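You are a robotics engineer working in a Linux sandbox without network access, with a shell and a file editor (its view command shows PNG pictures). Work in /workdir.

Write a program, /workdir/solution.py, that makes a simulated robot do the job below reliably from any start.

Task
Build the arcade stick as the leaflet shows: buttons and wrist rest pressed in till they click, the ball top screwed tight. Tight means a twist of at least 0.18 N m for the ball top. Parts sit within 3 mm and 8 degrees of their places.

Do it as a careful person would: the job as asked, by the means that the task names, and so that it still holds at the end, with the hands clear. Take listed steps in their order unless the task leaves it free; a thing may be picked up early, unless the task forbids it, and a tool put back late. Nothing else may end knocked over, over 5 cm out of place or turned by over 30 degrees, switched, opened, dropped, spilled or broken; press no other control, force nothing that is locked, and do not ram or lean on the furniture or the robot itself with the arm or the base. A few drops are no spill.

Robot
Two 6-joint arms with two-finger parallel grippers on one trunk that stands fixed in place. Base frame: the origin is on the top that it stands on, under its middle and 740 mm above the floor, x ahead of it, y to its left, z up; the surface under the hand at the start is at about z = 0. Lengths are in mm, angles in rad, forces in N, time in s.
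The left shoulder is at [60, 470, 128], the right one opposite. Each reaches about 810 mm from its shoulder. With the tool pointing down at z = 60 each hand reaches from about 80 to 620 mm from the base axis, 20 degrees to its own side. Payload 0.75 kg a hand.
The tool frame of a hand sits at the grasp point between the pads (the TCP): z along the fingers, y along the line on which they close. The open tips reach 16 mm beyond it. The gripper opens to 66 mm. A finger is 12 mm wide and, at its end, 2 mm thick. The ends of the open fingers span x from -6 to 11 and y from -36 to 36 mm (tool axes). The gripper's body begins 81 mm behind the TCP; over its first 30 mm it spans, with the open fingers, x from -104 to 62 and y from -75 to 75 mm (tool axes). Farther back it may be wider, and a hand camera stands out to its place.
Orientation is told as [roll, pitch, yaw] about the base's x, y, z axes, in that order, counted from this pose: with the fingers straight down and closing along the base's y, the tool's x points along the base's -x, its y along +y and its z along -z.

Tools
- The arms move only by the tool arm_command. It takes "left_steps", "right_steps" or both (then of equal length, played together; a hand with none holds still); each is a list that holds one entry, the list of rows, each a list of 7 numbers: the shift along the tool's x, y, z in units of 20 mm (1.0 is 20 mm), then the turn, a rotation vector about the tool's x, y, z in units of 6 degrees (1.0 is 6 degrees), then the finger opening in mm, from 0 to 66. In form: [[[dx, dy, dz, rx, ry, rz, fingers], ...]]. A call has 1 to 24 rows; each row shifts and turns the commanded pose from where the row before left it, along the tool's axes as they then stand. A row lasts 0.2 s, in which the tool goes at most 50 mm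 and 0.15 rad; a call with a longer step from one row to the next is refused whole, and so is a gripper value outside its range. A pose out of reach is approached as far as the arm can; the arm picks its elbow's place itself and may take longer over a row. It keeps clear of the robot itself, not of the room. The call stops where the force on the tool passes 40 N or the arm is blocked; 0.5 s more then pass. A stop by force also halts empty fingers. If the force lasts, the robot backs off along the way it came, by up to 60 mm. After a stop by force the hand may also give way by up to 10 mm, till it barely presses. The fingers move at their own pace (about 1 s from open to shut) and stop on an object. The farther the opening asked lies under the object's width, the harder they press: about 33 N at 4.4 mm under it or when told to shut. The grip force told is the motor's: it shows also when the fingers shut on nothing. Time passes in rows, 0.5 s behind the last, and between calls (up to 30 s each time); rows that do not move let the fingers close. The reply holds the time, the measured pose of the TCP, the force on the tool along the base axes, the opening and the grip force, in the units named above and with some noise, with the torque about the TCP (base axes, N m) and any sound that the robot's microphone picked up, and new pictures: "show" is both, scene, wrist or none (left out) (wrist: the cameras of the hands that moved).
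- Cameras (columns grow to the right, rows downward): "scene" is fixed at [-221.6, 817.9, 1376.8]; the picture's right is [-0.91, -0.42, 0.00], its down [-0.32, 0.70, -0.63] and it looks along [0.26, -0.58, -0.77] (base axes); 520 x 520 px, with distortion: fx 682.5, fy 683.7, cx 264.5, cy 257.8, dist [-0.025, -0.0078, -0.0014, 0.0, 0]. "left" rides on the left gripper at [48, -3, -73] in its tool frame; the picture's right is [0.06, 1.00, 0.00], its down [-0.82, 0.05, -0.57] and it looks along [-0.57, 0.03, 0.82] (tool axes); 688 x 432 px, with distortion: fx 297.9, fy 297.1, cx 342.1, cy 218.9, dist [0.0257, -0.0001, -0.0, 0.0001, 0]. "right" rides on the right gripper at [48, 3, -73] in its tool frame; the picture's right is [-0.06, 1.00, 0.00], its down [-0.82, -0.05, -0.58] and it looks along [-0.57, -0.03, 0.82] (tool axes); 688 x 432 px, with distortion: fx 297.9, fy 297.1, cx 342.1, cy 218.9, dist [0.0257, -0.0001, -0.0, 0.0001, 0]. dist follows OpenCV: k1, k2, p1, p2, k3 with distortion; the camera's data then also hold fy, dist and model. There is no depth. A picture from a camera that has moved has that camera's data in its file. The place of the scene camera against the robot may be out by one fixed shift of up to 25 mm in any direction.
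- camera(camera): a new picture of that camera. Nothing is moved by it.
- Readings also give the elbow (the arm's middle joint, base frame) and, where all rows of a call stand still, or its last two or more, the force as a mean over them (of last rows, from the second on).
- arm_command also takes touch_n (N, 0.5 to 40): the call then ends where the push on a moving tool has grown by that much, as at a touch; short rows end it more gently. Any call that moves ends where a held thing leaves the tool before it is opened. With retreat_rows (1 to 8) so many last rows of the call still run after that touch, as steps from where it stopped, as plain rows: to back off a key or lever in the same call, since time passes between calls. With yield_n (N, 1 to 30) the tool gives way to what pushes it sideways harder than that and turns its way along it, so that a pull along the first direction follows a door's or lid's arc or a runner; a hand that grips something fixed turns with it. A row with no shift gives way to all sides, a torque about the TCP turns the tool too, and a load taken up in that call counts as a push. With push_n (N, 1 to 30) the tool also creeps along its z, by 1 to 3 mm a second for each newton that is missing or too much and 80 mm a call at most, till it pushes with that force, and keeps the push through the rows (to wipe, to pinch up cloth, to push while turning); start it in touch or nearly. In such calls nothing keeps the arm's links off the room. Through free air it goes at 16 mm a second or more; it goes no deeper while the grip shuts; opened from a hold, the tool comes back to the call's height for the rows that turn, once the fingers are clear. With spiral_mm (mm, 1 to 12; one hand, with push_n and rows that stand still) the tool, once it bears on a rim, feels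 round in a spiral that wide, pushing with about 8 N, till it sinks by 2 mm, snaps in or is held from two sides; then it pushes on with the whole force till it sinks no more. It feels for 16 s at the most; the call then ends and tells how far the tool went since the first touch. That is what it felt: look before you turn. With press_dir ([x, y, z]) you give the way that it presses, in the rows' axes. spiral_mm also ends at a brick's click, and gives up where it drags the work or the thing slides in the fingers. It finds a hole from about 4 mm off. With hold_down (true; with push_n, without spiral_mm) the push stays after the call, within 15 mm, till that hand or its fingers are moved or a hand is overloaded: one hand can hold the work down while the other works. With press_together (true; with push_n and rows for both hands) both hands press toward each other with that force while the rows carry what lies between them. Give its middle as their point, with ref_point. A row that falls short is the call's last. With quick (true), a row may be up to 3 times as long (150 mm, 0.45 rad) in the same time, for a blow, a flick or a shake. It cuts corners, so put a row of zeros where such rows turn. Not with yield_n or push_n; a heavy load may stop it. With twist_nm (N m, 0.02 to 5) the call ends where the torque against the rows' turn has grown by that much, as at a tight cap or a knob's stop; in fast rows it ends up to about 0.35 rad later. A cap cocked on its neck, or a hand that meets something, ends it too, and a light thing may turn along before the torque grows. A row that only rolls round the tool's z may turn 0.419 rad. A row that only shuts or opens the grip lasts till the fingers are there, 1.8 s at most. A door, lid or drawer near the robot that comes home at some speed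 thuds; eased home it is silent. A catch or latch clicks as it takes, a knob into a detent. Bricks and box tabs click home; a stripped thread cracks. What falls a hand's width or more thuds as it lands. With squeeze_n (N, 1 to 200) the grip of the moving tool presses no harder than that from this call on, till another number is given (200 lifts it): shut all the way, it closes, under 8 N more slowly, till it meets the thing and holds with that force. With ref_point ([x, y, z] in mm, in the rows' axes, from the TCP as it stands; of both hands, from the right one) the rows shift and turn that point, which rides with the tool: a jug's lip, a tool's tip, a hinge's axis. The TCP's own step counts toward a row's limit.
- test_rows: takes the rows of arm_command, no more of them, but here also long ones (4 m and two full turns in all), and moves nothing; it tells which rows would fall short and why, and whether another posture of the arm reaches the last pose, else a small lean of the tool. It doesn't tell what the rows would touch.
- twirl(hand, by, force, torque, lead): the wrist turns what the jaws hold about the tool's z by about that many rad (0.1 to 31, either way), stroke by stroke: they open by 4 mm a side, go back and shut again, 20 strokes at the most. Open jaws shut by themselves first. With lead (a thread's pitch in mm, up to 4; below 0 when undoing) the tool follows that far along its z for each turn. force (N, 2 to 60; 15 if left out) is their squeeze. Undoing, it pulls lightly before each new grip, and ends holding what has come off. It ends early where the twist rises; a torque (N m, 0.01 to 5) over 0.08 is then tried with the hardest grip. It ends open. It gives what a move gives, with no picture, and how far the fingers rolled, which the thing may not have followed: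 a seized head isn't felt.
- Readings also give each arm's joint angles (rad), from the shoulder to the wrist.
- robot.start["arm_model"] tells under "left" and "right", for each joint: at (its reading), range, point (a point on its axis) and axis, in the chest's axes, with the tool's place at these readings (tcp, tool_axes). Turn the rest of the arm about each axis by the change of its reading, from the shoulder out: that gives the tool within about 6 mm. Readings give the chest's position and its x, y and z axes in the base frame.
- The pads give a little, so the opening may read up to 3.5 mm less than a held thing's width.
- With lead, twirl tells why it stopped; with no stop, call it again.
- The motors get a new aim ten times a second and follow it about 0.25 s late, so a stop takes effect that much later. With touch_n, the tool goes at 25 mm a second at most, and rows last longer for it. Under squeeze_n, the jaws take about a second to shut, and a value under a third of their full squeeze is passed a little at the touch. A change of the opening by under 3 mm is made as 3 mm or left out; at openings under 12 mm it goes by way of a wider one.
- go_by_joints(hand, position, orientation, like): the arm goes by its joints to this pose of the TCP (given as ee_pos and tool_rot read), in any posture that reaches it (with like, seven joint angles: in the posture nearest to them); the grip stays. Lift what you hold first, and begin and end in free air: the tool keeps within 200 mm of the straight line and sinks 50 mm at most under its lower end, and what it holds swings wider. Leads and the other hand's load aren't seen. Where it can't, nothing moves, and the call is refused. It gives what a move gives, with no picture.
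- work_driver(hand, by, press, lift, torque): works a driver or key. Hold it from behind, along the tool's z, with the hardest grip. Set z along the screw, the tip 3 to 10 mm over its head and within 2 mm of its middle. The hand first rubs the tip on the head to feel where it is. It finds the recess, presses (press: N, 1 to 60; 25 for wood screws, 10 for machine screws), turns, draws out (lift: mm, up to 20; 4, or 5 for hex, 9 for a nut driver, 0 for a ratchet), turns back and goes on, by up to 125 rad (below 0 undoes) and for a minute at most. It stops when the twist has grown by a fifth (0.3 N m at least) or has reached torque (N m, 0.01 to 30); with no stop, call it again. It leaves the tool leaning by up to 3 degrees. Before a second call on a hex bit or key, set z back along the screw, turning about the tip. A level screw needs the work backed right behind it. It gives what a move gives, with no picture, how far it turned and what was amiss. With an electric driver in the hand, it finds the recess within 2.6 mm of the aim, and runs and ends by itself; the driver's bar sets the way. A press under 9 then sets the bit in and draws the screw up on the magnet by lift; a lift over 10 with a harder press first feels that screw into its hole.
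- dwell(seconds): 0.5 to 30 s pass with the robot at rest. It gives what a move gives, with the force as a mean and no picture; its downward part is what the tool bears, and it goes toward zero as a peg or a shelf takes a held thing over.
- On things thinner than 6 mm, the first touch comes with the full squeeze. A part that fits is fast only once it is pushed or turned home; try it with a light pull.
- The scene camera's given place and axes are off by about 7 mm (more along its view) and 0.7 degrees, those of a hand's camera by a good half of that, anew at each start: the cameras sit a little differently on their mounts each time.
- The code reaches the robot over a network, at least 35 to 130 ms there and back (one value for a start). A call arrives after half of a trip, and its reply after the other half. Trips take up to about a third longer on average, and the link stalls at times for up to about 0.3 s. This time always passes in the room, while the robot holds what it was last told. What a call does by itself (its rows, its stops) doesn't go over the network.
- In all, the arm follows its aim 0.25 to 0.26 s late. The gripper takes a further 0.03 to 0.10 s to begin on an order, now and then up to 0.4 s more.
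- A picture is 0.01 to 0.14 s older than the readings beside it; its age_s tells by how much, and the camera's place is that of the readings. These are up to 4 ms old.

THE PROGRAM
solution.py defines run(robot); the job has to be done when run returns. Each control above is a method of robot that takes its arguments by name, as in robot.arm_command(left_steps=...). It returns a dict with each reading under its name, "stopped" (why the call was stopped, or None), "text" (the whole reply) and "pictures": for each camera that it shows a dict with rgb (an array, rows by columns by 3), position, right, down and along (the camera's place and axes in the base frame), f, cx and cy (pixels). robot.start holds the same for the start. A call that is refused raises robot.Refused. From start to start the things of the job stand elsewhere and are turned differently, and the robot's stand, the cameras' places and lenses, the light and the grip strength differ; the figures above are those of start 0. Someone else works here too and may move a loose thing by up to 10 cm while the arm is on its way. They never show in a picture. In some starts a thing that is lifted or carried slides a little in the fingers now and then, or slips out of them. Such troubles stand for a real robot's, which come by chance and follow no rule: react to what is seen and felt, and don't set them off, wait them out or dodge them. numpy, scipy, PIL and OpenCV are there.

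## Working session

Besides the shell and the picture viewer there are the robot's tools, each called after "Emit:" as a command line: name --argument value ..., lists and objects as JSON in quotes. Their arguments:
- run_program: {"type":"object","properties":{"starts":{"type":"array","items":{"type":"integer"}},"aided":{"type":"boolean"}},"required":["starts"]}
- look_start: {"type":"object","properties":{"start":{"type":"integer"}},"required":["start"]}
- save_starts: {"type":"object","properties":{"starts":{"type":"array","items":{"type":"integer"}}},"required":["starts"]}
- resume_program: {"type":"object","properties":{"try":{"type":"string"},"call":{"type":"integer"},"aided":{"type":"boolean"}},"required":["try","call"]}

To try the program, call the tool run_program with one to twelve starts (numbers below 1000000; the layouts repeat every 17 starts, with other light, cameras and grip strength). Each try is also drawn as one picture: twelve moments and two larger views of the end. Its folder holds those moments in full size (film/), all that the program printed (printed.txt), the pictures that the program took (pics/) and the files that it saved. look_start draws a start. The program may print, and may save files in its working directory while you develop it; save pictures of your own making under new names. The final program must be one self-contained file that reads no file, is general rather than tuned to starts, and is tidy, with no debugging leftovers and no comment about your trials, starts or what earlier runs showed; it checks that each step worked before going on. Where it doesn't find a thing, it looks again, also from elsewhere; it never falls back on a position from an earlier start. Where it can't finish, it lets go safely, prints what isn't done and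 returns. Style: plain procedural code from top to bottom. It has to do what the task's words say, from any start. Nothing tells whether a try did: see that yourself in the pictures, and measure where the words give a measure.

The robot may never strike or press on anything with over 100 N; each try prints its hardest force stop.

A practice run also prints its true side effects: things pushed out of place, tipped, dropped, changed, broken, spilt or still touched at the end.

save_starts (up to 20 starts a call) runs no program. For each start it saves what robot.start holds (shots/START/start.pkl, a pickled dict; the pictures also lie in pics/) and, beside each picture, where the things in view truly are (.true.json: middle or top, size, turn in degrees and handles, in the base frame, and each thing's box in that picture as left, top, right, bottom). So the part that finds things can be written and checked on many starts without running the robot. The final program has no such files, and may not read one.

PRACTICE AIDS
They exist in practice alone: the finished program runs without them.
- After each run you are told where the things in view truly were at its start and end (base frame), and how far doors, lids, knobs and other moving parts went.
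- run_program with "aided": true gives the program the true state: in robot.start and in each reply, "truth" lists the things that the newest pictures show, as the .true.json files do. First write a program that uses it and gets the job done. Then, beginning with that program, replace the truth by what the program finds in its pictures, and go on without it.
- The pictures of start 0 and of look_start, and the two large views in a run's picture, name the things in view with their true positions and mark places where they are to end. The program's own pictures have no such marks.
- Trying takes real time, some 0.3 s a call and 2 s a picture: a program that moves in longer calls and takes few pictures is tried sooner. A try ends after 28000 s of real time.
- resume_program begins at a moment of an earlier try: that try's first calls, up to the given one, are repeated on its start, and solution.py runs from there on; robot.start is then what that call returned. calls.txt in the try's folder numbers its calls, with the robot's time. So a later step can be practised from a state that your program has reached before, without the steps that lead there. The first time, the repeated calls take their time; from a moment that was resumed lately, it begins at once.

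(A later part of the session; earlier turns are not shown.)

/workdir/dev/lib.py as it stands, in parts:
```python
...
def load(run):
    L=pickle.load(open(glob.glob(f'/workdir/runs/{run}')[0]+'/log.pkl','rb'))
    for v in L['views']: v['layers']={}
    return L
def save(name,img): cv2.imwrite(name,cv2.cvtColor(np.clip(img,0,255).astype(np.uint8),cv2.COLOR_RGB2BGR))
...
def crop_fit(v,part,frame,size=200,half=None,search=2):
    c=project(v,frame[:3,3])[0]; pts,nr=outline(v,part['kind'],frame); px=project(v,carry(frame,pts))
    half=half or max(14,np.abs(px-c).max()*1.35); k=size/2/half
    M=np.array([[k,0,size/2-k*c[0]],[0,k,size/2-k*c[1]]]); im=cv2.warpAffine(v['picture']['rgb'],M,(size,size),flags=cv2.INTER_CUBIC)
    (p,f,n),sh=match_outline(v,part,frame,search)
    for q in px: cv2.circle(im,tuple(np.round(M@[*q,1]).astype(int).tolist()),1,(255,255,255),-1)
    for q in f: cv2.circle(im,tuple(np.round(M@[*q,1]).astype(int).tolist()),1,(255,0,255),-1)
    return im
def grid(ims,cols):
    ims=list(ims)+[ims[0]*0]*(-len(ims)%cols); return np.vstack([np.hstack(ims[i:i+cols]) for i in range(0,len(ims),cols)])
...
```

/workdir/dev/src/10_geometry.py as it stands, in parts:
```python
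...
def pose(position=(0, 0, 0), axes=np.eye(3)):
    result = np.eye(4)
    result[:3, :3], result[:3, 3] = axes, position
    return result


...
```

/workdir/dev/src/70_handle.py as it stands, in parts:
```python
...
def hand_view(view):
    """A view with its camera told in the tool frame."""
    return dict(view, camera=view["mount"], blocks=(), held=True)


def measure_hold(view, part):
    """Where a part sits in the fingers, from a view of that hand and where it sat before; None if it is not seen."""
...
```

Emit:
run_program --starts '[102,103,106,107,108,111]' --aided true

```text
start 102: the program ran to its end; ended at 848 s after 540 calls; force stops 0; side effects: none; picture: runs/031_start102/film.png
truly, at the start (base frame, mm): arcade stick case middle [154.0, -208.0, 44.0], turned -175.0 degrees; lever sleeve middle [217.0, -345.0, 13.0], turned -124.0 degrees; dust disc middle [227.0, -411.0, 28.0], turned -95.0 degrees; arcade button middle [237.0, 27.0, 12.0], turned -152.0 degrees; arcade button middle [96.0, 42.0, 12.0], turned 152.0 degrees; arcade button middle [99.0, -18.0, 12.0], turned 147.0 degrees; arcade button middle [232.0, -61.0, 12.0], turned 74.0 degrees; arcade button middle [471.0, 121.0, 12.0], turned 149.0 degrees; arcade button middle [419.0, 34.0, 12.0], turned 85.0 degrees; menu button middle [164.0, 101.0, 12.0], turned 168.0 degrees; menu button middle [321.0, 58.0, 12.0], turned 38.0 degrees; wrist rest middle [369.0, -233.0, 8.0], turned -88.0 degrees; ball top middle [341.0, -110.0, 16.0], turned 38.0 degrees; solid state drive middle [275.0, 182.0, 54.0], turned -90.0 degrees; solid state drive middle [275.0, 225.0, 54.0], turned -90.0 degrees; leaflet middle [559.0, -162.0, 133.0], turned -93.0 degrees
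truly, at the end (base frame, mm): arcade stick case middle [155.0, -212.0, 44.0], turned -177.0 degrees; lever sleeve middle [233.0, -216.0, 63.0], turned 146.0 degrees; dust disc middle [233.0, -217.0, 51.0], turned -56.0 degrees; arcade button middle [105.0, -207.0, 46.0], turned 115.0 degrees; arcade button middle [68.0, -209.0, 46.0], turned 151.0 degrees; arcade button middle [140.0, -191.0, 46.0], turned -112.0 degrees; arcade button middle [65.0, -247.0, 46.0], turned 15.0 degrees; arcade button middle [135.0, -229.0, 46.0], turned -6.0 degrees; arcade button middle [102.0, -245.0, 46.0], turned 70.0 degrees; menu button middle [203.0, -277.0, 46.0], turned 151.0 degrees; menu button middle [166.0, -279.0, 46.0], turned 19.0 degrees; wrist rest middle [151.0, -146.0, 54.0], turned -177.0 degrees; ball top middle [233.0, -216.0, 93.0], turned 174.0 degrees; memory bar middle [235.0, 315.0, 31.0], turned -90.0 degrees; peg holder middle [227.0, -411.0, 17.0], turned -95.0 degrees; twin-fan graphics card middle [396.0, 267.0, 62.0], turned -90.0 degrees
1  5.8  0.2  0.   0.2] F[-2.3 -3.1 16. ]
 464/v59 twist True 4.70 q6 2.09 T 0.04 w32.8 [ 232.6 -206.2  104.3] F[-3.1 -3.5 13.8]
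 465/v59 stroke False proud 4.55
 466/v59 set_on_stud True
 468/v60 see_case [ 0.1  0.2 -0.1] [ 0.2  0.2 -0.1]
 468/v60 is_seated True
 475/v61 twist True 4.70 q6 2.09 T -0.01 w32.9 [ 233.1 -207.9  103.5] F[ 1.9 -0.4  0.1]
 476/v61 stroke False proud 3.80
 477/v61 twist True -4.69 q6 -2.59 T -0.00 w47.8 [ 231.7 -208.2  103.7] F[-0.7 -0.5  0. ]
 481/v62 twist True 4.70 q6 2.08 T 0.03 w32.9 [ 233.1 -208.1  102.3] F[1.9 1.  0. ]
 482/v62 stroke False proud 3.06
 483/v62 twist True -4.69 q6 -2.59 T 0.01 w47.8 [ 232.4 -207.7  102.2] F[-1.  -0.9 -0.6]
 487/v63 twist True 4.70 q6 2.09 T 0.07 w33.0 [ 233.4 -209.   101.6] F[ 0.4 -1.3  0. ]
 488/v63 stroke False proud 2.31
 489/v63 twist True -4.69 q6 -2.59 T 0.00 w48.0 [ 232.  -207.4  102.1] F[0.2 0.7 1. ]
 494/v64 twist True 4.70 q6 2.08 T 0.05 w33.1 [ 233.4 -211.3  101.4] F[ 3.5  1.9 -0.1]
 495/v64 stroke False proud 1.57
 496/v64 twist True -4.68 q6 -2.58 T -0.03 w48.1 [ 232.1 -210.7  101.6] F[ 0.6  1.5 -0.4]
 502/v65 twist True 4.70 q6 2.07 T 0.00 w33.1 [ 233.7 -212.9  100.7] F[2.7 1.9 0.9]
 503/v65 stroke False proud 0.82
 504/v65 twist True -4.68 q6 -2.59 T 0.00 w48.1 [ 233.  -213.3  101.1] F[ 0.5  0.  -0.3]
 510/v66 twist True 4.70 q6 2.09 T 0.04 w33.1 [ 233.7 -215.    98.6] F[ 3.  -1.1  0.4]
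 511/v66 stroke False proud 0.07
 512/v66 twist True -4.69 q6 -2.59 T -0.05 w48.2 [ 232.  -213.5   98.8] F[-0.2  0.   0.7]
 517/v67 twist True 4.70 q6 2.08 T 0.06 w33.1 [ 233.3 -214.2  100.2] F[ 1.   2.  -0.3]
 518/v67 stroke False proud -0.67
 519/v67 twist True -4.69 q6 -2.59 T -0.03 w48.2 [ 233.8 -215.5   99.9] F[ 0.2  0.7 -0.3]
   ! 525 arm_command stopped in row 4 (right hand): the torque grew by the amount asked; the commanded pose is now the measured one
 525/v68 twist False 4.70 q6 -2.15 T -0.24 w33.1 [ 232.4 -213.9  100.2] F[-0.1 -1.5  0.2]
 526/v68 twist True 0.05 q6 -2.16 T 0.12 w33.1 [ 232.4 -213.9  100.2] F[1.6 0.9 2.8]
 527/v68 twist True 0.05 q6 -2.12 T 0.27 w33.1 [ 232.4 -213.9  100.2] F[1.3 1.  3.1]
 528/v68 twist True 0.05 q6 -2.08 T 0.32 w33.1 [ 232.4 -213.9  100.2] F[1.2 1.3 2.2]
 529/v68 twist True 0.05 q6 -2.03 T 0.35 w33.1 [ 232.4 -213.9  100.2] F[2.4 1.5 2.1]
 530/v68 twist True 0.05 q6 -1.97 T 0.34 w33.1 [ 232.2 -213.8  100.2] F[ 1.1  1.6 -0.5]
 531/v68 stroke True proud -0.78
 534/v68 screw_home True
 534/v68 make_fast True
The arcade stick is built.
end 540 848.0 412

start 103: the program ran to its end; ended at 580 s after 421 calls; force stops 0; side effects: none; picture: runs/031_start103/film.png
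truly, at the start (base frame, mm): arcade stick case middle [267.0, -155.0, 44.0], turned -89.0 degrees; lever sleeve middle [319.0, -327.0, 13.0], turned 133.0 degrees; dust disc middle [294.0, -390.0, 28.0], turned -62.0 degrees; arcade button middle [128.0, 25.0, 12.0], turned 14.0 degrees; arcade button middle [416.0, 53.0, 12.0], turned -150.0 degrees; arcade button middle [369.0, 115.0, 12.0], turned 174.0 degrees; arcade button middle [203.0, 22.0, 12.0], turned 77.0 degrees; arcade button middle [307.0, 172.0, 12.0], turned 129.0 degrees; arcade button middle [272.0, 44.0, 12.0], turned 30.0 degrees; menu button middle [148.0, 138.0, 12.0], turned -100.0 degrees; menu button middle [470.0, 142.0, 12.0], turned -42.0 degrees; wrist rest middle [439.0, -151.0, 8.0], turned -103.0 degrees; ball top middle [449.0, -297.0, 16.0], turned -145.0 degrees; peg holder middle [294.0, -390.0, 17.0], turned -62.0 degrees; solid state drive middle [325.0, 232.0, 54.0], turned -90.0 degrees; solid state drive middle [325.0, 275.0, 54.0], turned -90.0 degrees
truly, at the end (base frame, mm): arcade stick case middle [267.0, -156.0, 44.0], turned -89.0 degrees; lever sleeve middle [319.0, -327.0, 13.0], turned 133.0 degrees; dust disc middle [294.0, -390.0, 28.0], turned -62.0 degrees; arcade button middle [128.0, 25.0, 12.0], turned 14.0 degrees; arcade button middle [416.0, 53.0, 12.0], turned -150.0 degrees; arcade button middle [417.0, -430.0, 12.0], turned 114.0 degrees; arcade button middle [203.0, 22.0, 12.0], turned 77.0 degrees; arcade button middle [283.0, -175.0, 46.0], turned -85.0 degrees; arcade button middle [298.0, -209.0, 46.0], turned 43.0 degrees; menu button middle [334.0, -110.0, 46.0], turned -131.0 degrees; menu button middle [334.0, -147.0, 46.0], turned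 124.0 degrees; wrist rest middle [439.0, -151.0, 8.0], turned -103.0 degrees; ball top middle [449.0, -297.0, 16.0], turned -145.0 degrees; memory bar middle [285.0, 405.0, 31.0], turned -90.0 degrees; memory bar middle [285.0, 365.0, 31.0], turned -90.0 degrees; thumb nut middle [277.0, 318.0, 29.0], turned -90.0 degrees
eated False
 332/v68 make_fast False
 336/v70 follow_case True
 336/v70 search [ 303.5 -246.1   47.4]z[0.0, 0.0, 1.0]
 339/v71 see_case [-1.  -0.4 -0.3] [ 0.  -0.3  0.2]
 339/v71 is_seated False
 341/v72 see_case [-0.5 -0.   0.5] [ 0.3 -0.2  0. ]
 341/v72 is_seated False
 343/v73 see_case [-0.7 -0.   0.4] [ 0.3 -0.1 -0. ]
 343/v73 is_seated False
 343/v73 make_fast False
 347/v75 follow_case True
 347/v75 search [ 303.4 -246.1   47.6]z[0.0, 0.0, 1.0]
 350/v76 see_case [-0.4  0.2 -0.1] [ 0.  -0.3  0. ]
 350/v76 is_seated False
 352/v77 see_case [-0.4  0.2  0.2] [ 0.3 -0.2 -0. ]
 352/v77 is_seated False
 354/v78 see_case [-0.4 -0.1  0.3] [ 0.2 -0.2 -0. ]
 354/v78 is_seated False
 354/v78 make_fast False
 358/v80 follow_case True
 358/v80 search [ 303.4 -246.1   47.5]z[0.0, 0.0, 1.0]
 361/v81 see_case [-0.3  0.1 -0. ] [ 0.1 -0.3 -0.1]
 361/v81 is_seated False
 363/v82 see_case [-0.3 -0.2  0.4] [ 0.3 -0.2 -0. ]
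 363/v82 is_seated False
 365/v83 see_case [-0.6  0.2  0.5] [ 0.2 -0.1  0. ]
 365/v83 is_seated False
 365/v83 make_fast False
 369/v85 follow_case True
 369/v85 search [ 303.4 -246.1   47.4]z[0.0, 0.0, 1.0]
 372/v86 see_case [-0.2  0.2  0.2] [ 0.1 -0.3 -0.1]
 372/v86 is_seated False
 374/v87 see_case [-0.2  0.   0.2] [ 0.2 -0.2  0. ]
 374/v87 is_seated False
 376/v88 see_case [-0.4  0.   0.5] [ 0.3 -0.1  0. ]
 376/v88 is_seated False
 376/v88 make_fast False
 380/v90 follow_case True
 380/v90 search [ 303.4 -246.    47.5]z[0.0, 0.0, 1.0]
 383/v91 see_case [-0.1  0.3 -0. ] [ 0.1 -0.2 -0. ]
 383/v91 is_seated False
 385/v92 see_case [0.1 0.1 0.5] [ 0.4 -0.3 -0. ]
 385/v92 is_seated False
 387/v93 see_case [-0.1 -0.3  0.3] [ 0.2 -0.2 -0.1]
 387/v93 is_seated False
 387/v93 make_fast False
 391/v95 follow_case True
 391/v95 search [ 302.7 -246.4   61. ]z[0.0, 0.0, 1.0]
 391/v95 plan_grasp right [ 0.  0. 45.] 52.95
 393/v96 look_closely [ 303.7 -244.8   46.8]z[0.0, 0.0, 1.0]
 393/v96 pick False w65.5 None
 393/v96 plan_grasp right [ 0.  0. 90.] 53.00
 395/v97 look_closely [ 304.4 -244.5   47.2]z[0.0, 0.0, 1.0]
 400/v97 pick True w31.4 [ 3.4  0.  19. ]z[-0.0, 0.01, -1.0]
 404/v98 measure_hold None
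 405/v99 measure_hold None
 405/v99 plan_setting [ 429.4 -432.1   31.5]z[0.0, 0.01, -1.0]
 411/v99 lower True [-0.6 -0.7 -0.3 -0.1  0.2 -0. ] F[-0.5  0.3  1.1]
Stopped: the red arcade button could not be built in. Not built in: red arcade button, red arcade button, blue arcade button, yellow arcade button, wrist rest, sleeve, dust disc, ball top.
end 421 579.6 308

start 106: the program ran to its end; ended at 144 s after 80 calls; force stops 0; side effects: none; picture: runs/031_start106/film.png
truly, at the start (base frame, mm): arcade stick case middle [317.0, -266.0, 44.0], turned -92.0 degrees; lever sleeve middle [196.0, -401.0, 13.0], turned 48.0 degrees; dust disc middle [388.0, -479.0, 28.0], turned -72.0 degrees; arcade button middle [333.0, 55.0, 12.0], turned -52.0 degrees; arcade button middle [341.0, -94.0, 12.0], turned -123.0 degrees; arcade button middle [452.0, 61.0, 12.0], turned 76.0 degrees; arcade button middle [450.0, -36.0, 12.0], turned -77.0 degrees; arcade button middle [204.0, 5.0, 12.0], turned -142.0 degrees; arcade button middle [139.0, -319.0, 12.0], turned 33.0 degrees; menu button middle [264.0, -10.0, 12.0], turned 109.0 degrees; wrist rest middle [471.0, -201.0, 8.0], turned -93.0 degrees; ball top middle [163.0, -250.0, 16.0], turned -135.0 degrees; peg holder middle [388.0, -479.0, 17.0], turned -72.0 degrees; open computer frame middle [320.0, 495.0, 17.0], turned -90.0 degrees; leaflet middle [639.0, 495.0, 133.0], turned -90.0 degrees; memory bar middle [285.0, 305.0, 31.0], turned -90.0 degrees
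truly, at the end (base frame, mm): arcade stick case middle [317.0, -266.0, 44.0], turned -92.0 degrees; lever sleeve middle [196.0, -401.0, 13.0], turned 48.0 degrees; dust disc middle [388.0, -479.0, 28.0], turned -72.0 degrees; arcade button middle [333.0, 55.0, 12.0], turned -52.0 degrees; arcade button middle [341.0, -94.0, 12.0], turned -123.0 degrees; arcade button middle [452.0, 61.0, 12.0], turned 76.0 degrees; arcade button middle [450.0, -36.0, 12.0], turned -77.0 degrees; arcade button middle [204.0, 5.0, 12.0], turned -142.0 degrees; arcade button middle [139.0, -319.0, 12.0], turned 33.0 degrees; menu button middle [264.0, -10.0, 12.0], turned 109.0 degrees; wrist rest middle [471.0, -201.0, 8.0], turned -93.0 degrees; ball top middle [163.0, -250.0, 16.0], turned -135.0 degrees; memory bar middle [285.0, 305.0, 31.0], turned -90.0 degrees; memory bar middle [285.0, 265.0, 31.0], turned -90.0 degrees; peg holder middle [388.0, -479.0, 17.0], turned -72.0 degrees; open computer frame middle [320.0, 495.0, 17.0], turned -90.0 degrees
11.3  186.7]z[0.0, 0.0, -1.0]
 39/v16 travel FAILED right [  77.3 -198.3  186.7]z[0.0, 0.0, -1.0]
 39/v16 travel FAILED right [ -49.8 -190.3  186.7]z[0.0, 0.0, -1.0]
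 39/v16 travel FAILED right [ 126.7 -154.7  186.7]z[0.0, 0.0, -1.0]
 39/v16 travel FAILED right [  14.1 -201.6   98.5]z[0.0, 0.3, -0.96]
 39/v16 travel FAILED right [  12.7 -257.   141.4]z[0.0, 0.3, -0.96]
 39/v16 travel FAILED right [  73.7 -189.2   98.5]z[-0.15, 0.26, -0.96]
 39/v16 travel FAILED right [ 100.1 -237.8  141.4]z[-0.15, 0.26, -0.96]
 39/v16 travel FAILED right [ 119.1 -148.6   98.5]z[-0.26, 0.15, -0.96]
 39/v16 travel FAILED right [ 166.3 -177.5  141.4]z[-0.26, 0.15, -0.96]
 39/v16 travel FAILED right [138.1 -90.8  98.5]z[-0.3, -0.0, -0.96]
 39/v16 travel FAILED right [193.4 -92.2 141.4]z[-0.3, -0.0, -0.96]
 39/v16 travel FAILED right [174.3  -4.7 141.4]z[-0.26, -0.15, -0.96]
 39/v16 follow_case False
 39/v16 travel FAILED right [ 300. -440.  250.]z[0.0, 0.0, -1.0]
 61/v26 follow_case True
 61/v26 search [ 19.8 -81.9  11.7]z[0.0, 0.0, 1.0]
 61/v26 plan_grasp right [  0.  26. -45.] 46.96
 63/v27 look_closely [ 20.5 -83.2  12. ]z[0.0, 0.0, 1.0]
 68/v27 pick True w25.6 [ 0.8  0.  14.8]z[0.44, 0.0, -0.9]
 68/v27 travel FAILED right [ 392.  -226.3   90.2]z[-0.42, 0.12, -0.9]
 68/v27 travel FAILED right [ 392.3 -224.4   90.2]z[-0.44, 0.0, -0.9]
 68/v27 travel FAILED right [ 392.  -222.6   90.2]z[-0.42, -0.11, -0.9]
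 68/v27 travel FAILED right [ 391.3 -220.8   90.2]z[-0.38, -0.22, -0.9]
 69/v28 measure_hold [ 1.4 -0.1 14.6]z[0.44, 0.0, -0.9]
 69/v28 plan_setting [141.8 -65.3  25. ]z[-0.22, -0.38, -0.9]
 69/v28 travel FAILED right [141.8 -65.3  50. ]z[-0.22, -0.38, -0.9]
 70/v29 measure_hold [ 1.4 -0.1 14.5]z[0.44, 0.0, -0.9]
 70/v29 plan_setting [141.7 -65.3  24.9]z[-0.22, -0.38, -0.9]
 70/v29 travel FAILED right [141.7 -65.3  49.9]z[-0.22, -0.38, -0.9]
 71/v30 measure_hold [ 1.4 -0.1 14.5]z[0.44, 0.0, -0.9]
 71/v30 plan_setting [141.8 -65.3  24.9]z[-0.22, -0.38, -0.9]
 71/v30 travel FAILED right [141.8 -65.3  49.9]z[-0.22, -0.38, -0.9]
Stopped: the white menu button could not be set down. Not built in: white menu button, green menu button, blue arcade button, yellow arcade button, red arcade button, red arcade button, blue arcade button, yellow arcade button, wrist rest, sleeve, dust disc, ball top.
   ! 72 arm_command stopped in row 11 (right hand): the force on the tool changed by as much as was asked; the commanded pose now lies on the row's line, as far along as 
end 80 144.4 130

start 107: the program ran to its end; ended at 702 s after 496 calls; force stops 0; side effects: none; picture: runs/031_start107/film.png
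truly, at the start (base frame, mm): arcade stick case middle [208.0, -194.0, 44.0], turned -170.0 degrees; lever sleeve middle [450.0, -146.0, 13.0], turned 126.0 degrees; dust disc middle [291.0, -387.0, 28.0], turned -93.0 degrees; arcade button middle [206.0, 116.0, 12.0], turned -7.0 degrees; arcade button middle [353.0, 62.0, 12.0], turned -24.0 degrees; arcade button middle [395.0, -206.0, 12.0], turned 156.0 degrees; arcade button middle [464.0, 90.0, 12.0], turned -9.0 degrees; arcade button middle [427.0, 173.0, 12.0], turned 15.0 degrees; arcade button middle [242.0, 21.0, 12.0], turned -110.0 degrees; menu button middle [306.0, 131.0, 12.0], turned -117.0 degrees; menu button middle [347.0, -49.0, 12.0], turned -121.0 degrees; wrist rest middle [487.0, -127.0, 8.0], turned -91.0 degrees; ball top middle [337.0, -478.0, 17.0], turned -13.0 degrees; peg holder middle [291.0, -387.0, 17.0], turned -93.0 degrees; solid state drive middle [325.0, 232.0, 54.0], turned -90.0 degrees; solid state drive middle [325.0, 275.0, 54.0], turned -90.0 degrees
truly, at the end (base frame, mm): arcade stick case middle [208.0, -194.0, 44.0], turned -170.0 degrees; lever sleeve middle [450.0, -146.0, 13.0], turned 126.0 degrees; dust disc middle [291.0, -387.0, 28.0], turned -93.0 degrees; arcade button middle [158.0, -195.0, 46.0], turned -47.0 degrees; arcade button middle [123.0, -201.0, 55.0], turned -50.0 degrees; arcade button middle [190.0, -175.0, 46.0], turned -140.0 degrees; arcade button middle [124.0, -240.0, 46.0], turned -39.0 degrees; arcade button middle [191.0, -214.0, 46.0], turned 107.0 degrees; arcade button middle [160.0, -233.0, 46.0], turned -126.0 degrees; menu button middle [264.0, -252.0, 46.0], turned -132.0 degrees; menu button middle [228.0, -259.0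, 46.0], turned -138.0 degrees; wrist rest middle [487.0, -127.0, 8.0], turned -91.0 degrees; ball top middle [337.0, -478.0, 17.0], turned -13.0 degrees; thumb nut middle [277.0, 318.0, 29.0], turned -90.0 degrees; solid state drive middle [325.0, 275.0, 54.0], turned -90.0 degrees; thumb nut middle [324.0, 318.0, 29.0], turned -90.0 degrees
9 search [ 122.5 -197.9   47.1]z[0.0, 0.0, 1.0]
 420/v80 see_case [ 0.3 -0.2  0.1] [-0.4 -0.3 -0.1]
 420/v80 is_seated False
 422/v81 see_case [ 0.2 -0.1 -0.3] [-0.3 -0.2 -0.1]
 422/v81 is_seated False
 424/v82 see_case [ 0.3  0.1 -0.5] [-0.3 -0.   0. ]
 424/v82 is_seated False
 424/v82 make_fast False
 428/v84 follow_case True
 428/v84 search [ 122.5 -197.7   47.2]z[0.0, 0.0, 1.0]
 431/v85 see_case [ 0.3 -0.  -0.1] [-0.3 -0.3 -0.1]
 431/v85 is_seated False
 433/v86 see_case [ 0.2  0.1 -0.1] [-0.4 -0.2 -0. ]
 433/v86 is_seated False
 435/v87 see_case [ 0.4  0.1 -0.3] [-0.3 -0.  -0. ]
 435/v87 is_seated False
 435/v87 make_fast False
 439/v89 follow_case True
 439/v89 search [ 122.4 -197.6   47.3]z[0.0, 0.0, 1.0]
 442/v90 see_case [ 0.2 -0.   0. ] [-0.4 -0.3  0. ]
 442/v90 is_seated False
 444/v91 see_case [ 0.2 -0.1 -0.3] [-0.3 -0.2 -0. ]
 444/v91 is_seated False
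 446/v92 see_case [ 0.2  0.3 -0.6] [-0.3  0.   0. ]
 446/v92 is_seated False
 446/v92 make_fast False
 450/v94 follow_case True
 450/v94 search [ 122.4 -197.6   47.1]z[0.0, 0.0, 1.0]
 453/v95 see_case [ 0.1 -0.  -0.1] [-0.4 -0.3 -0.1]
 453/v95 is_seated False
 455/v96 see_case [ 0.   0.3 -0.2] [-0.3 -0.2 -0. ]
 455/v96 is_seated False
 457/v97 see_case [ 0.3  0.1 -0.4] [-0.2  0.   0.1]
 457/v97 is_seated False
 457/v97 make_fast False
 461/v99 follow_case True
 461/v99 search [ 122.5 -197.7   47.3]z[0.0, 0.0, 1.0]
 464/v100 see_case [0.3 0.1 0.1] [-0.4 -0.4  0. ]
 464/v100 is_seated False
 466/v101 see_case [ 0.2 -0.  -0.4] [-0.4 -0.1 -0.1]
 466/v101 is_seated False
 468/v102 see_case [ 0.2  0.1 -0.4] [-0.3 -0.   0. ]
 468/v102 is_seated False
 468/v102 make_fast False
 472/v104 follow_case True
 472/v104 search [ 122.6 -197.7   47.3]z[0.0, 0.0, 1.0]
 475/v105 see_case [ 0.3  0.2 -0.1] [-0.4 -0.3  0. ]
 475/v105 is_seated False
 477/v106 see_case [ 0.1 -0.  -0.2] [-0.3 -0.2 -0.1]
 477/v106 is_seated False
 479/v107 see_case [ 0.2 -0.1 -0.5] [-0.3  0.   0. ]
 479/v107 is_seated False
 479/v107 make_fast False
 483/v109 follow_case True
 483/v109 search [ 122.7 -197.6   47.1]z[0.0, 0.0, 1.0]
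 486/v110 see_case [ 0.3 -0.1 -0.2] [-0.4 -0.3 -0. ]
 486/v110 is_seated False
 488/v111 see_case [ 0.3 -0.1 -0.2] [-0.4 -0.2 -0.1]
 488/v111 is_seated False
 490/v112 see_case [ 0.2  0.3 -0.4] [-0.2  0.   0. ]
 490/v112 is_seated False
 490/v112 make_fast False
Stopped: the yellow arcade button could not be built in. Not built in: yellow arcade button, wrist rest, sleeve, dust disc, ball top.
end 496 702.2 342

start 108: the program ran to its end; ended at 660 s after 446 calls; force stops 0; side effects: none; picture: runs/031_start108/film.png
truly, at the start (base frame, mm): arcade stick case middle [305.0, -154.0, 44.0], turned -87.0 degrees; lever sleeve middle [209.0, -374.0, 13.0], turned -63.0 degrees; dust disc middle [262.0, -394.0, 28.0], turned -73.0 degrees; arcade button middle [349.0, 58.0, 12.0], turned -39.0 degrees; arcade button middle [251.0, 170.0, 12.0], turned 104.0 degrees; arcade button middle [91.0, -62.0, 12.0], turned 7.0 degrees; arcade button middle [248.0, 97.0, 12.0], turned 59.0 degrees; arcade button middle [202.0, 35.0, 12.0], turned 58.0 degrees; arcade button middle [111.0, -156.0, 12.0], turned -12.0 degrees; menu button middle [111.0, 147.0, 12.0], turned -141.0 degrees; menu button middle [488.0, -10.0, 12.0], turned 35.0 degrees; wrist rest middle [443.0, -231.0, 8.0], turned 90.0 degrees; ball top middle [449.0, -400.0, 16.0], turned 106.0 degrees; peg holder middle [262.0, -394.0, 17.0], turned -73.0 degrees; solid state drive middle [325.0, 232.0, 54.0], turned -90.0 degrees; solid state drive middle [325.0, 275.0, 54.0], turned -90.0 degrees
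truly, at the end (base frame, mm): arcade stick case middle [305.0, -154.0, 44.0], turned -87.0 degrees; lever sleeve middle [223.0, -382.0, 21.0], turned -151.0 degrees; dust disc middle [268.0, -393.0, 28.0], turned -73.0 degrees; arcade button middle [322.0, -173.0, 46.0], turned -116.0 degrees; arcade button middle [338.0, -207.0, 46.0], turned -32.0 degrees; arcade button middle [340.0, -244.0, 46.0], turned 115.0 degrees; arcade button middle [284.0, -169.0, 46.0], turned -14.0 degrees; arcade button middle [300.0, -204.0, 46.0], turned 50.0 degrees; arcade button middle [302.0, -241.0, 46.0], turned 43.0 degrees; menu button middle [370.0, -106.0, 46.0], turned 160.0 degrees; menu button middle [372.0, -143.0, 46.0], turned 111.0 degrees; wrist rest middle [240.0, -158.0, 54.0], turned 93.0 degrees; ball top middle [449.0, -400.0, 16.0], turned 106.0 degrees; memory bar middle [285.0, 405.0, 31.0], turned -90.0 degrees; memory bar middle [285.0, 365.0, 31.0], turned -90.0 degrees; thumb nut middle [277.0, 318.0, 29.0], turned -90.0 degrees
]
 345/v44 see_case [ 0.   0.8 -0.1] [ 0.1 -0.  -0.1]
 353/v44 lower True [-0.5  0.1  1.2  0.   0.   0.3] F[ 0.3  1.2 10.2]
 354/v44 slide_in [ 245.6 -156.2   67.6] F[-2.3 -6.4  5.8] w27.9 
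 357/v44 insert True
 359/v45 see_case [ 0.1  0.7 -0.2] [ 0.  -0.1 -0.1]
 359/v45 is_seated True
   ! 370 arm_command heard: snap
 371/v45 press True
 371/v45 make_fast True
== 9 sleeve call 371 t545 [ 210.  -376.1   13. ]z[0.0, 0.0, 1.0]
 371/v45 plan_grasp right [  0.   0. -60.] 33.00
 373/v45 travel FAILED right [ 191.5 -344.    75. ]z[0.0, 0.0, -1.0]
 374/v45 travel FAILED right [ 201.5 -361.4   75. ]z[0.0, 0.0, -1.0]
 377/v46 look_closely [ 209.6 -375.5   13.2]z[0.0, 0.0, 1.0]
 385/v46 pick True w12.0 [ 3.2  0.  17.3]z[0.0, -0.01, -1.0]
   ! 386 arm_command stopped in row 2 (right hand): the held thing left the tool; the commanded pose is now the measured one
 388/v46 travel FAILED right [319.6 -77.8 132.7]z[0.01, -0.01, -1.0]
The sleeve slipped out of the fingers.
 392/v48 follow_case False
 392/v48 search [ 225.4 -384.1    6.8]z[-0.41, 0.91, 0.0]
 392/v48 plan_grasp None
 396/v50 follow_case False
 396/v50 search [ 225.  -385.5    6.9]z[-0.4, 0.91, 0.0]
 396/v50 plan_grasp None
 400/v52 follow_case False
 400/v52 search [ 225.1 -385.3    7. ]z[-0.38, 0.92, 0.0]
 400/v52 plan_grasp None
 404/v54 follow_case False
 404/v54 search [ 224.8 -385.4    6.9]z[-0.39, 0.92, 0.0]
 404/v54 plan_grasp None
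 408/v56 follow_case False
 408/v56 search [ 225.1 -385.6    6.9]z[-0.38, 0.92, 0.0]
 408/v56 plan_grasp None
 412/v58 follow_case False
 412/v58 search [ 224.8 -385.6    6.9]z[-0.41, 0.91, 0.0]
 412/v58 plan_grasp None
 416/v60 follow_case False
 416/v60 search [ 225.1 -385.3    6.9]z[-0.4, 0.91, 0.0]
 416/v60 plan_grasp None
 420/v62 follow_case False
 420/v62 search [ 225.  -385.4    6.9]z[-0.39, 0.92, 0.0]
 420/v62 plan_grasp None
 424/v64 follow_case False
 424/v64 search [ 224.9 -385.6    6.9]z[-0.4, 0.92, 0.0]
 424/v64 plan_grasp None
 428/v66 follow_case False
 428/v66 search [ 225.  -385.5    6.9]z[-0.39, 0.92, 0.0]
 428/v66 plan_grasp None
 432/v68 follow_case False
 432/v68 search [ 224.8 -385.3    6.9]z[-0.4, 0.92, 0.0]
 432/v68 plan_grasp None
 436/v70 follow_case False
 436/v70 search [ 224.9 -385.6    6.9]z[-0.41, 0.91, 0.0]
 436/v70 plan_grasp None
 440/v72 follow_case False
 440/v72 search [ 225.  -385.7    6.9]z[-0.4, 0.92, 0.0]
 440/v72 plan_grasp None
Stopped: the sleeve could not be built in. Not built in: sleeve, dust disc, ball top.
end 446 660.4 338

start 111: the program ran to its end; ended at 927 s after 609 calls; force stops 0; side effects: none; picture: runs/031_start111/film.png
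truly, at the start (base frame, mm): arcade stick case middle [289.0, -146.0, 44.0], turned 86.0 degrees; lever sleeve middle [400.0, -393.0, 13.0], turned 177.0 degrees; dust disc middle [201.0, -343.0, 28.0], turned -94.0 degrees; arcade button middle [225.0, 41.0, 12.0], turned -65.0 degrees; arcade button middle [90.0, 30.0, 12.0], turned 45.0 degrees; arcade button middle [104.0, -156.0, 12.0], turned 25.0 degrees; arcade button middle [178.0, 104.0, 12.0], turned 100.0 degrees; arcade button middle [368.0, 87.0, 12.0], turned 7.0 degrees; arcade button middle [150.0, -59.0, 12.0], turned -86.0 degrees; menu button middle [437.0, 73.0, 12.0], turned -174.0 degrees; menu button middle [440.0, 119.0, 12.0], turned 171.0 degrees; wrist rest middle [452.0, -182.0, 8.0], turned -92.0 degrees; ball top middle [469.0, -312.0, 17.0], turned -105.0 degrees; leaflet middle [614.0, -150.0, 133.0], turned -90.0 degrees; solid state drive middle [325.0, 232.0, 54.0], turned -90.0 degrees; peg holder middle [201.0, -343.0, 17.0], turned -94.0 degrees
truly, at the end (base frame, mm): arcade stick case middle [288.0, -146.0, 44.0], turned 86.0 degrees; lever sleeve middle [275.0, -223.0, 63.0], turned -140.0 degrees; dust disc middle [275.0, -223.0, 51.0], turned -49.0 degrees; arcade button middle [300.0, -98.0, 46.0], turned -143.0 degrees; arcade button middle [303.0, -61.0, 46.0], turned -46.0 degrees; arcade button middle [311.0, -134.0, 46.0], turned -67.0 degrees; arcade button middle [265.0, -53.0, 46.0], turned -36.0 degrees; arcade button middle [274.0, -125.0, 46.0], turned -25.0 degrees; arcade button middle [262.0, -90.0, 46.0], turned -130.0 degrees; menu button middle [218.0, -186.0, 46.0], turned -176.0 degrees; menu button middle [221.0, -149.0, 46.0], turned -118.0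 degrees; wrist rest middle [354.0, -151.0, 54.0], turned 86.0 degrees; ball top middle [275.0, -223.0, 93.0], turned 169.0 degrees; memory bar middle [285.0, 405.0, 31.0], turned -90.0 degrees; memory bar middle [285.0, 365.0, 31.0], turned -90.0 degrees; thumb nut middle [277.0, 318.0, 29.0], turned -90.0 degrees
]
 513/v65 see_case [0.4 0.6 0.7] [-0.1  0.3  0. ]
 525/v65 lower False [-0.3 -0.   5.6  0.3 -0.3  0.1] F[-3.5 -2.  15.7]
 527/v65 twist True 4.70 q6 2.11 T 0.03 w31.1 [ 275.6 -219.9  100.2] F[0.6 1.4 6.6]
 528/v65 stroke False proud 4.55
 529/v65 set_on_stud True
 531/v66 see_case [0.7 0.4 0.4] [ 0.1  0.2 -0.2]
 531/v66 is_seated True
 539/v67 twist True 4.70 q6 2.09 T 0.02 w32.6 [ 275.7 -220.9  103. ] F[ 3.2  3.6 -0.6]
 540/v67 stroke False proud 3.81
 541/v67 twist True -4.69 q6 -2.59 T -0.01 w47.7 [ 275.  -221.9  102.7] F[-0.1  1.1  0.3]
 547/v68 twist True 4.70 q6 2.09 T 0.03 w32.9 [ 275.7 -220.6  103.8] F[-0.8 -2.  -0.4]
 548/v68 stroke False proud 3.06
 549/v68 twist True -4.70 q6 -2.60 T -0.00 w47.7 [ 275.7 -219.8  104.4] F[ 0.5  0.8 -1.2]
 554/v69 twist True 4.70 q6 2.10 T 0.02 w32.9 [ 275.4 -220.4  103.9] F[ 1.1 -0.7  0. ]
 555/v69 stroke False proud 2.31
 556/v69 twist True -4.70 q6 -2.59 T -0.04 w47.7 [ 274.2 -219.4  104.1] F[-0.6 -0.6  0.4]
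 563/v70 twist True 4.70 q6 2.09 T 0.02 w32.9 [ 275.3 -220.1  101.5] F[-0.9 -0.7  0.7]
 564/v70 stroke False proud 1.57
 565/v70 twist True -4.70 q6 -2.60 T 0.03 w47.7 [ 275.  -219.9  101.8] F[ 1.1  0.8 -0.1]
 570/v71 twist True 4.70 q6 2.08 T 0.01 w32.9 [ 275.5 -221.3  101.8] F[ 0.8  1.  -0.2]
 571/v71 stroke False proud 0.82
 572/v71 twist True -4.69 q6 -2.58 T -0.02 w47.7 [ 274.5 -221.   102.1] F[ 0.5  1.3 -0.1]
 576/v72 twist True 4.70 q6 2.09 T 0.06 w32.9 [ 275.3 -221.   101.9] F[-0.1 -2.5  0.1]
 577/v72 stroke False proud 0.07
 578/v72 twist True -4.69 q6 -2.59 T -0.01 w48.1 [ 274.  -219.4  102. ] F[ 0.6 -0.5 -0.1]
 584/v73 twist True 4.70 q6 2.09 T 0.10 w32.9 [ 275.6 -221.8  100.5] F[2.9 1.1 3.1]
 585/v73 stroke False proud -0.67
 586/v73 twist True -4.69 q6 -2.58 T -0.05 w48.1 [ 273.2 -221.5   99.5] F[-0.1 -0.5 -0.8]
   ! 595 arm_command stopped in row 3 (right hand): the torque grew by the amount asked; the commanded pose is now the measured one
 595/v74 twist False 4.70 q6 -2.32 T -0.26 w32.9 [ 276.9 -220.3  101.4] F[ 2.7  3.1 -5.3]
 596/v74 twist True 0.05 q6 -2.32 T 0.17 w32.9 [ 276.9 -220.3  101.3] F[1.7 1.9 0.4]
 597/v74 twist True 0.05 q6 -2.29 T 0.31 w32.9 [ 276.9 -220.4  101.3] F[2.3 1.4 1.1]
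 598/v74 twist True 0.05 q6 -2.24 T 0.35 w32.9 [ 276.9 -220.4  101.4] F[ 0.9 -0.3  0.2]
 599/v74 twist True 0.05 q6 -2.20 T 0.37 w32.9 [ 276.8 -220.5  101.3] F[ 1.2  0.3 -1.6]
 600/v74 stroke True proud -0.73
 603/v74 screw_home True
 603/v74 make_fast True
The arcade stick is built.
end 609 927.3 442
```

```bash
cd /workdir; awk '/== 4 /,0' runs/031_start103/printed.txt | head -32 | cut -c1-200; awk '/== 7 /,0' runs/031_start107/printed.txt | head -24 | cut -c1-200
cat > /tmp/m.py <<'E'
exec(open('/workdir/dev/lib.py').read())
ims=[]
for r,k in (('031_start103',4),('031_start107',7)):
    L=load(r); vs=L['views']; n=0
    for i,v in enumerate(vs):
        if 'parts' in v and v['parts'][k-1]['built'] and not v['parts'][k]['built'] and v['by'] in('line_up','make_fast') and n<4:
            n+=1; p=v['parts'][k]; seat=v['case']@pose(p['seat'])
            if v['by']=='line_up': ims.append(crop_fit(hand_view(v),p,measure_hold(v,p),340,100))
            else: ims.append(crop_fit(v,p,seat,340,70))
            print(r,i,v['by'],sorted([(round(np.linalg.norm(np.array(t['centre'])-seat[:3,3])),t['centre'],t['tilt']) for t in v['truth'] if 'button' in t['name']])[0])
save('/tmp/a.png',grid(ims,4))
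E
python3 /tmp/m.py
```

```text
== 4 red arcade button call 226 t341 [372.  111.8  11.9]z[0.0, 0.0, 1.0]
 226/v32 plan_grasp right [  0. -26.  60.] 53.00
 230/v33 look_closely [375.2 112.   12.7]z[0.0, 0.0, 1.0]
 239/v33 pick True w31.4 [ 5.7  0.  13.1]z[-0.44, 0.0, -0.9]
 243/v34 measure_hold [ 4.1 -0.1 14.4]z[-0.43, 0.0, -0.9]
 243/v34 see_case [-0.2  0.2 -0.1] [ 0.  -0.2 -0.2]
 254/v34 lower False [ 0.1  1.  14.   0.4  0.3 -0.2] F[-2.2 -1.5 10.4]
   ! 255 arm_command stopped in row 2 (right hand): it sank and bears again, or is held from two sides; the commanded pose is now the measured one
 255/v34 feel_for_seat [ 302.6 -246.9   68.5] F[-0.7 -2.4  9.1] w31.4 the right tool went since the first touch: [0.1, 3.0, -6.2] stopped in row 2 (right hand): it sank and bears again, or is held fro
 258/v34 insert True
 260/v35 see_case [-0.1  0.2 -0.3] [ 0.  -0.3 -0.2]
 260/v35 is_seated False
 262/v36 see_case [-0.6  0.  -0.4] [-0.  -0.2 -0. ]
 262/v36 is_seated False
 264/v37 see_case [-0.3 -0.   0.3] [ 0.3 -0.1  0. ]
 264/v37 is_seated False
 266/v38 see_case [-0.4  0.1  0.2] [ 0.3 -0.2 -0.1]
 266/v38 is_seated False
 266/v38 make_fast False
 270/v40 follow_case True
 270/v40 search [ 303.4 -246.    47.4]z[0.0, 0.0, 1.0]
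 273/v41 see_case [-0.3  0.2  0.1] [ 0.1 -0.3  0. ]
 273/v41 is_seated False
 275/v42 see_case [-0.4  0.1  0.5] [ 0.3 -0.2 -0. ]
 275/v42 is_seated False
 277/v43 see_case [-0.3 -0.1  0.2] [ 0.2 -0.2  0. ]
 277/v43 is_seated False
 277/v43 make_fast False
 281/v45 follow_case True
 281/v45 search [ 303.4 -246.1   47.5]z[0.0, 0.0, 1.0]
 284/v46 see_case [-0.6 -0.1 -0.2] [ 0.  -0.3  0. ]
 284/v46 is_seated False
== 7 yellow arcade button call 313 t455 [349.7  69.8  11.7]z[0.0, 0.0, 1.0]
 313/v41 plan_grasp right [  0. -17.  60.] 53.00
 315/v42 look_closely [344.9  67.2  11.5]z[0.0, 0.0, 1.0]
 320/v42 pick True w31.5 [ 6.5  0.  16.3]z[-0.3, -0.0, -0.95]
 324/v43 measure_hold [ 5.  -0.  18.6]z[-0.31, -0.0, -0.95]
 324/v43 see_case [ 0.   0.2 -0.2] [-0.2 -0.1 -0.1]
 337/v43 lower True [ 2.4  1.3 11.2 -0.1 -0.4  0.5] F[4.2 2.1 8.4]
 339/v43 insert True
 341/v44 see_case [-0.1  0.  -0.2] [-0.3 -0.1 -0.1]
 341/v44 is_seated False
 343/v45 see_case [ 0.2 -0.1 -0.2] [-0.4 -0.3 -0. ]
 343/v45 is_seated False
 345/v46 see_case [-0.1 -0.1 -0.2] [-0.4 -0.2 -0.1]
 345/v46 is_seated False
 347/v47 see_case [ 0.3  0.2 -0.7] [-0.3  0.   0.1]
 347/v47 is_seated False
 347/v47 make_fast False
 351/v49 follow_case True
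 351/v49 search [ 122.  -197.9   47.2]z[0.0, 0.0, 1.0]
 354/v50 see_case [ 0.2 -0.2 -0. ] [-0.4 -0.3 -0.1]
 354/v50 is_seated False
 356/v51 see_case [ 0.2 -0.  -0. ] [-0.3 -0.2 -0.1]
 356/v51 is_seated False
 358/v52 see_case [ 0.3  0.2 -0.5] [-0.3  0.   0. ]
031_start103 34 line_up (33, [302.0, -245.0, 79.0], 0)
031_start103 35 make_fast (11, [299.0, -245.0, 55.0], 11)
031_start103 36 make_fast (11, [299.0, -245.0, 55.0], 11)
031_start103 37 make_fast (11, [299.0, -245.0, 55.0], 11)
031_start107 43 line_up (30, [122.0, -200.0, 76.0], 1)
031_start107 44 make_fast (10, [123.0, -201.0, 55.0], 16)
031_start107 45 make_fast (10, [123.0, -201.0, 55.0], 16)
031_start107 46 make_fast (10, [123.0, -201.0, 55.0], 16)
```

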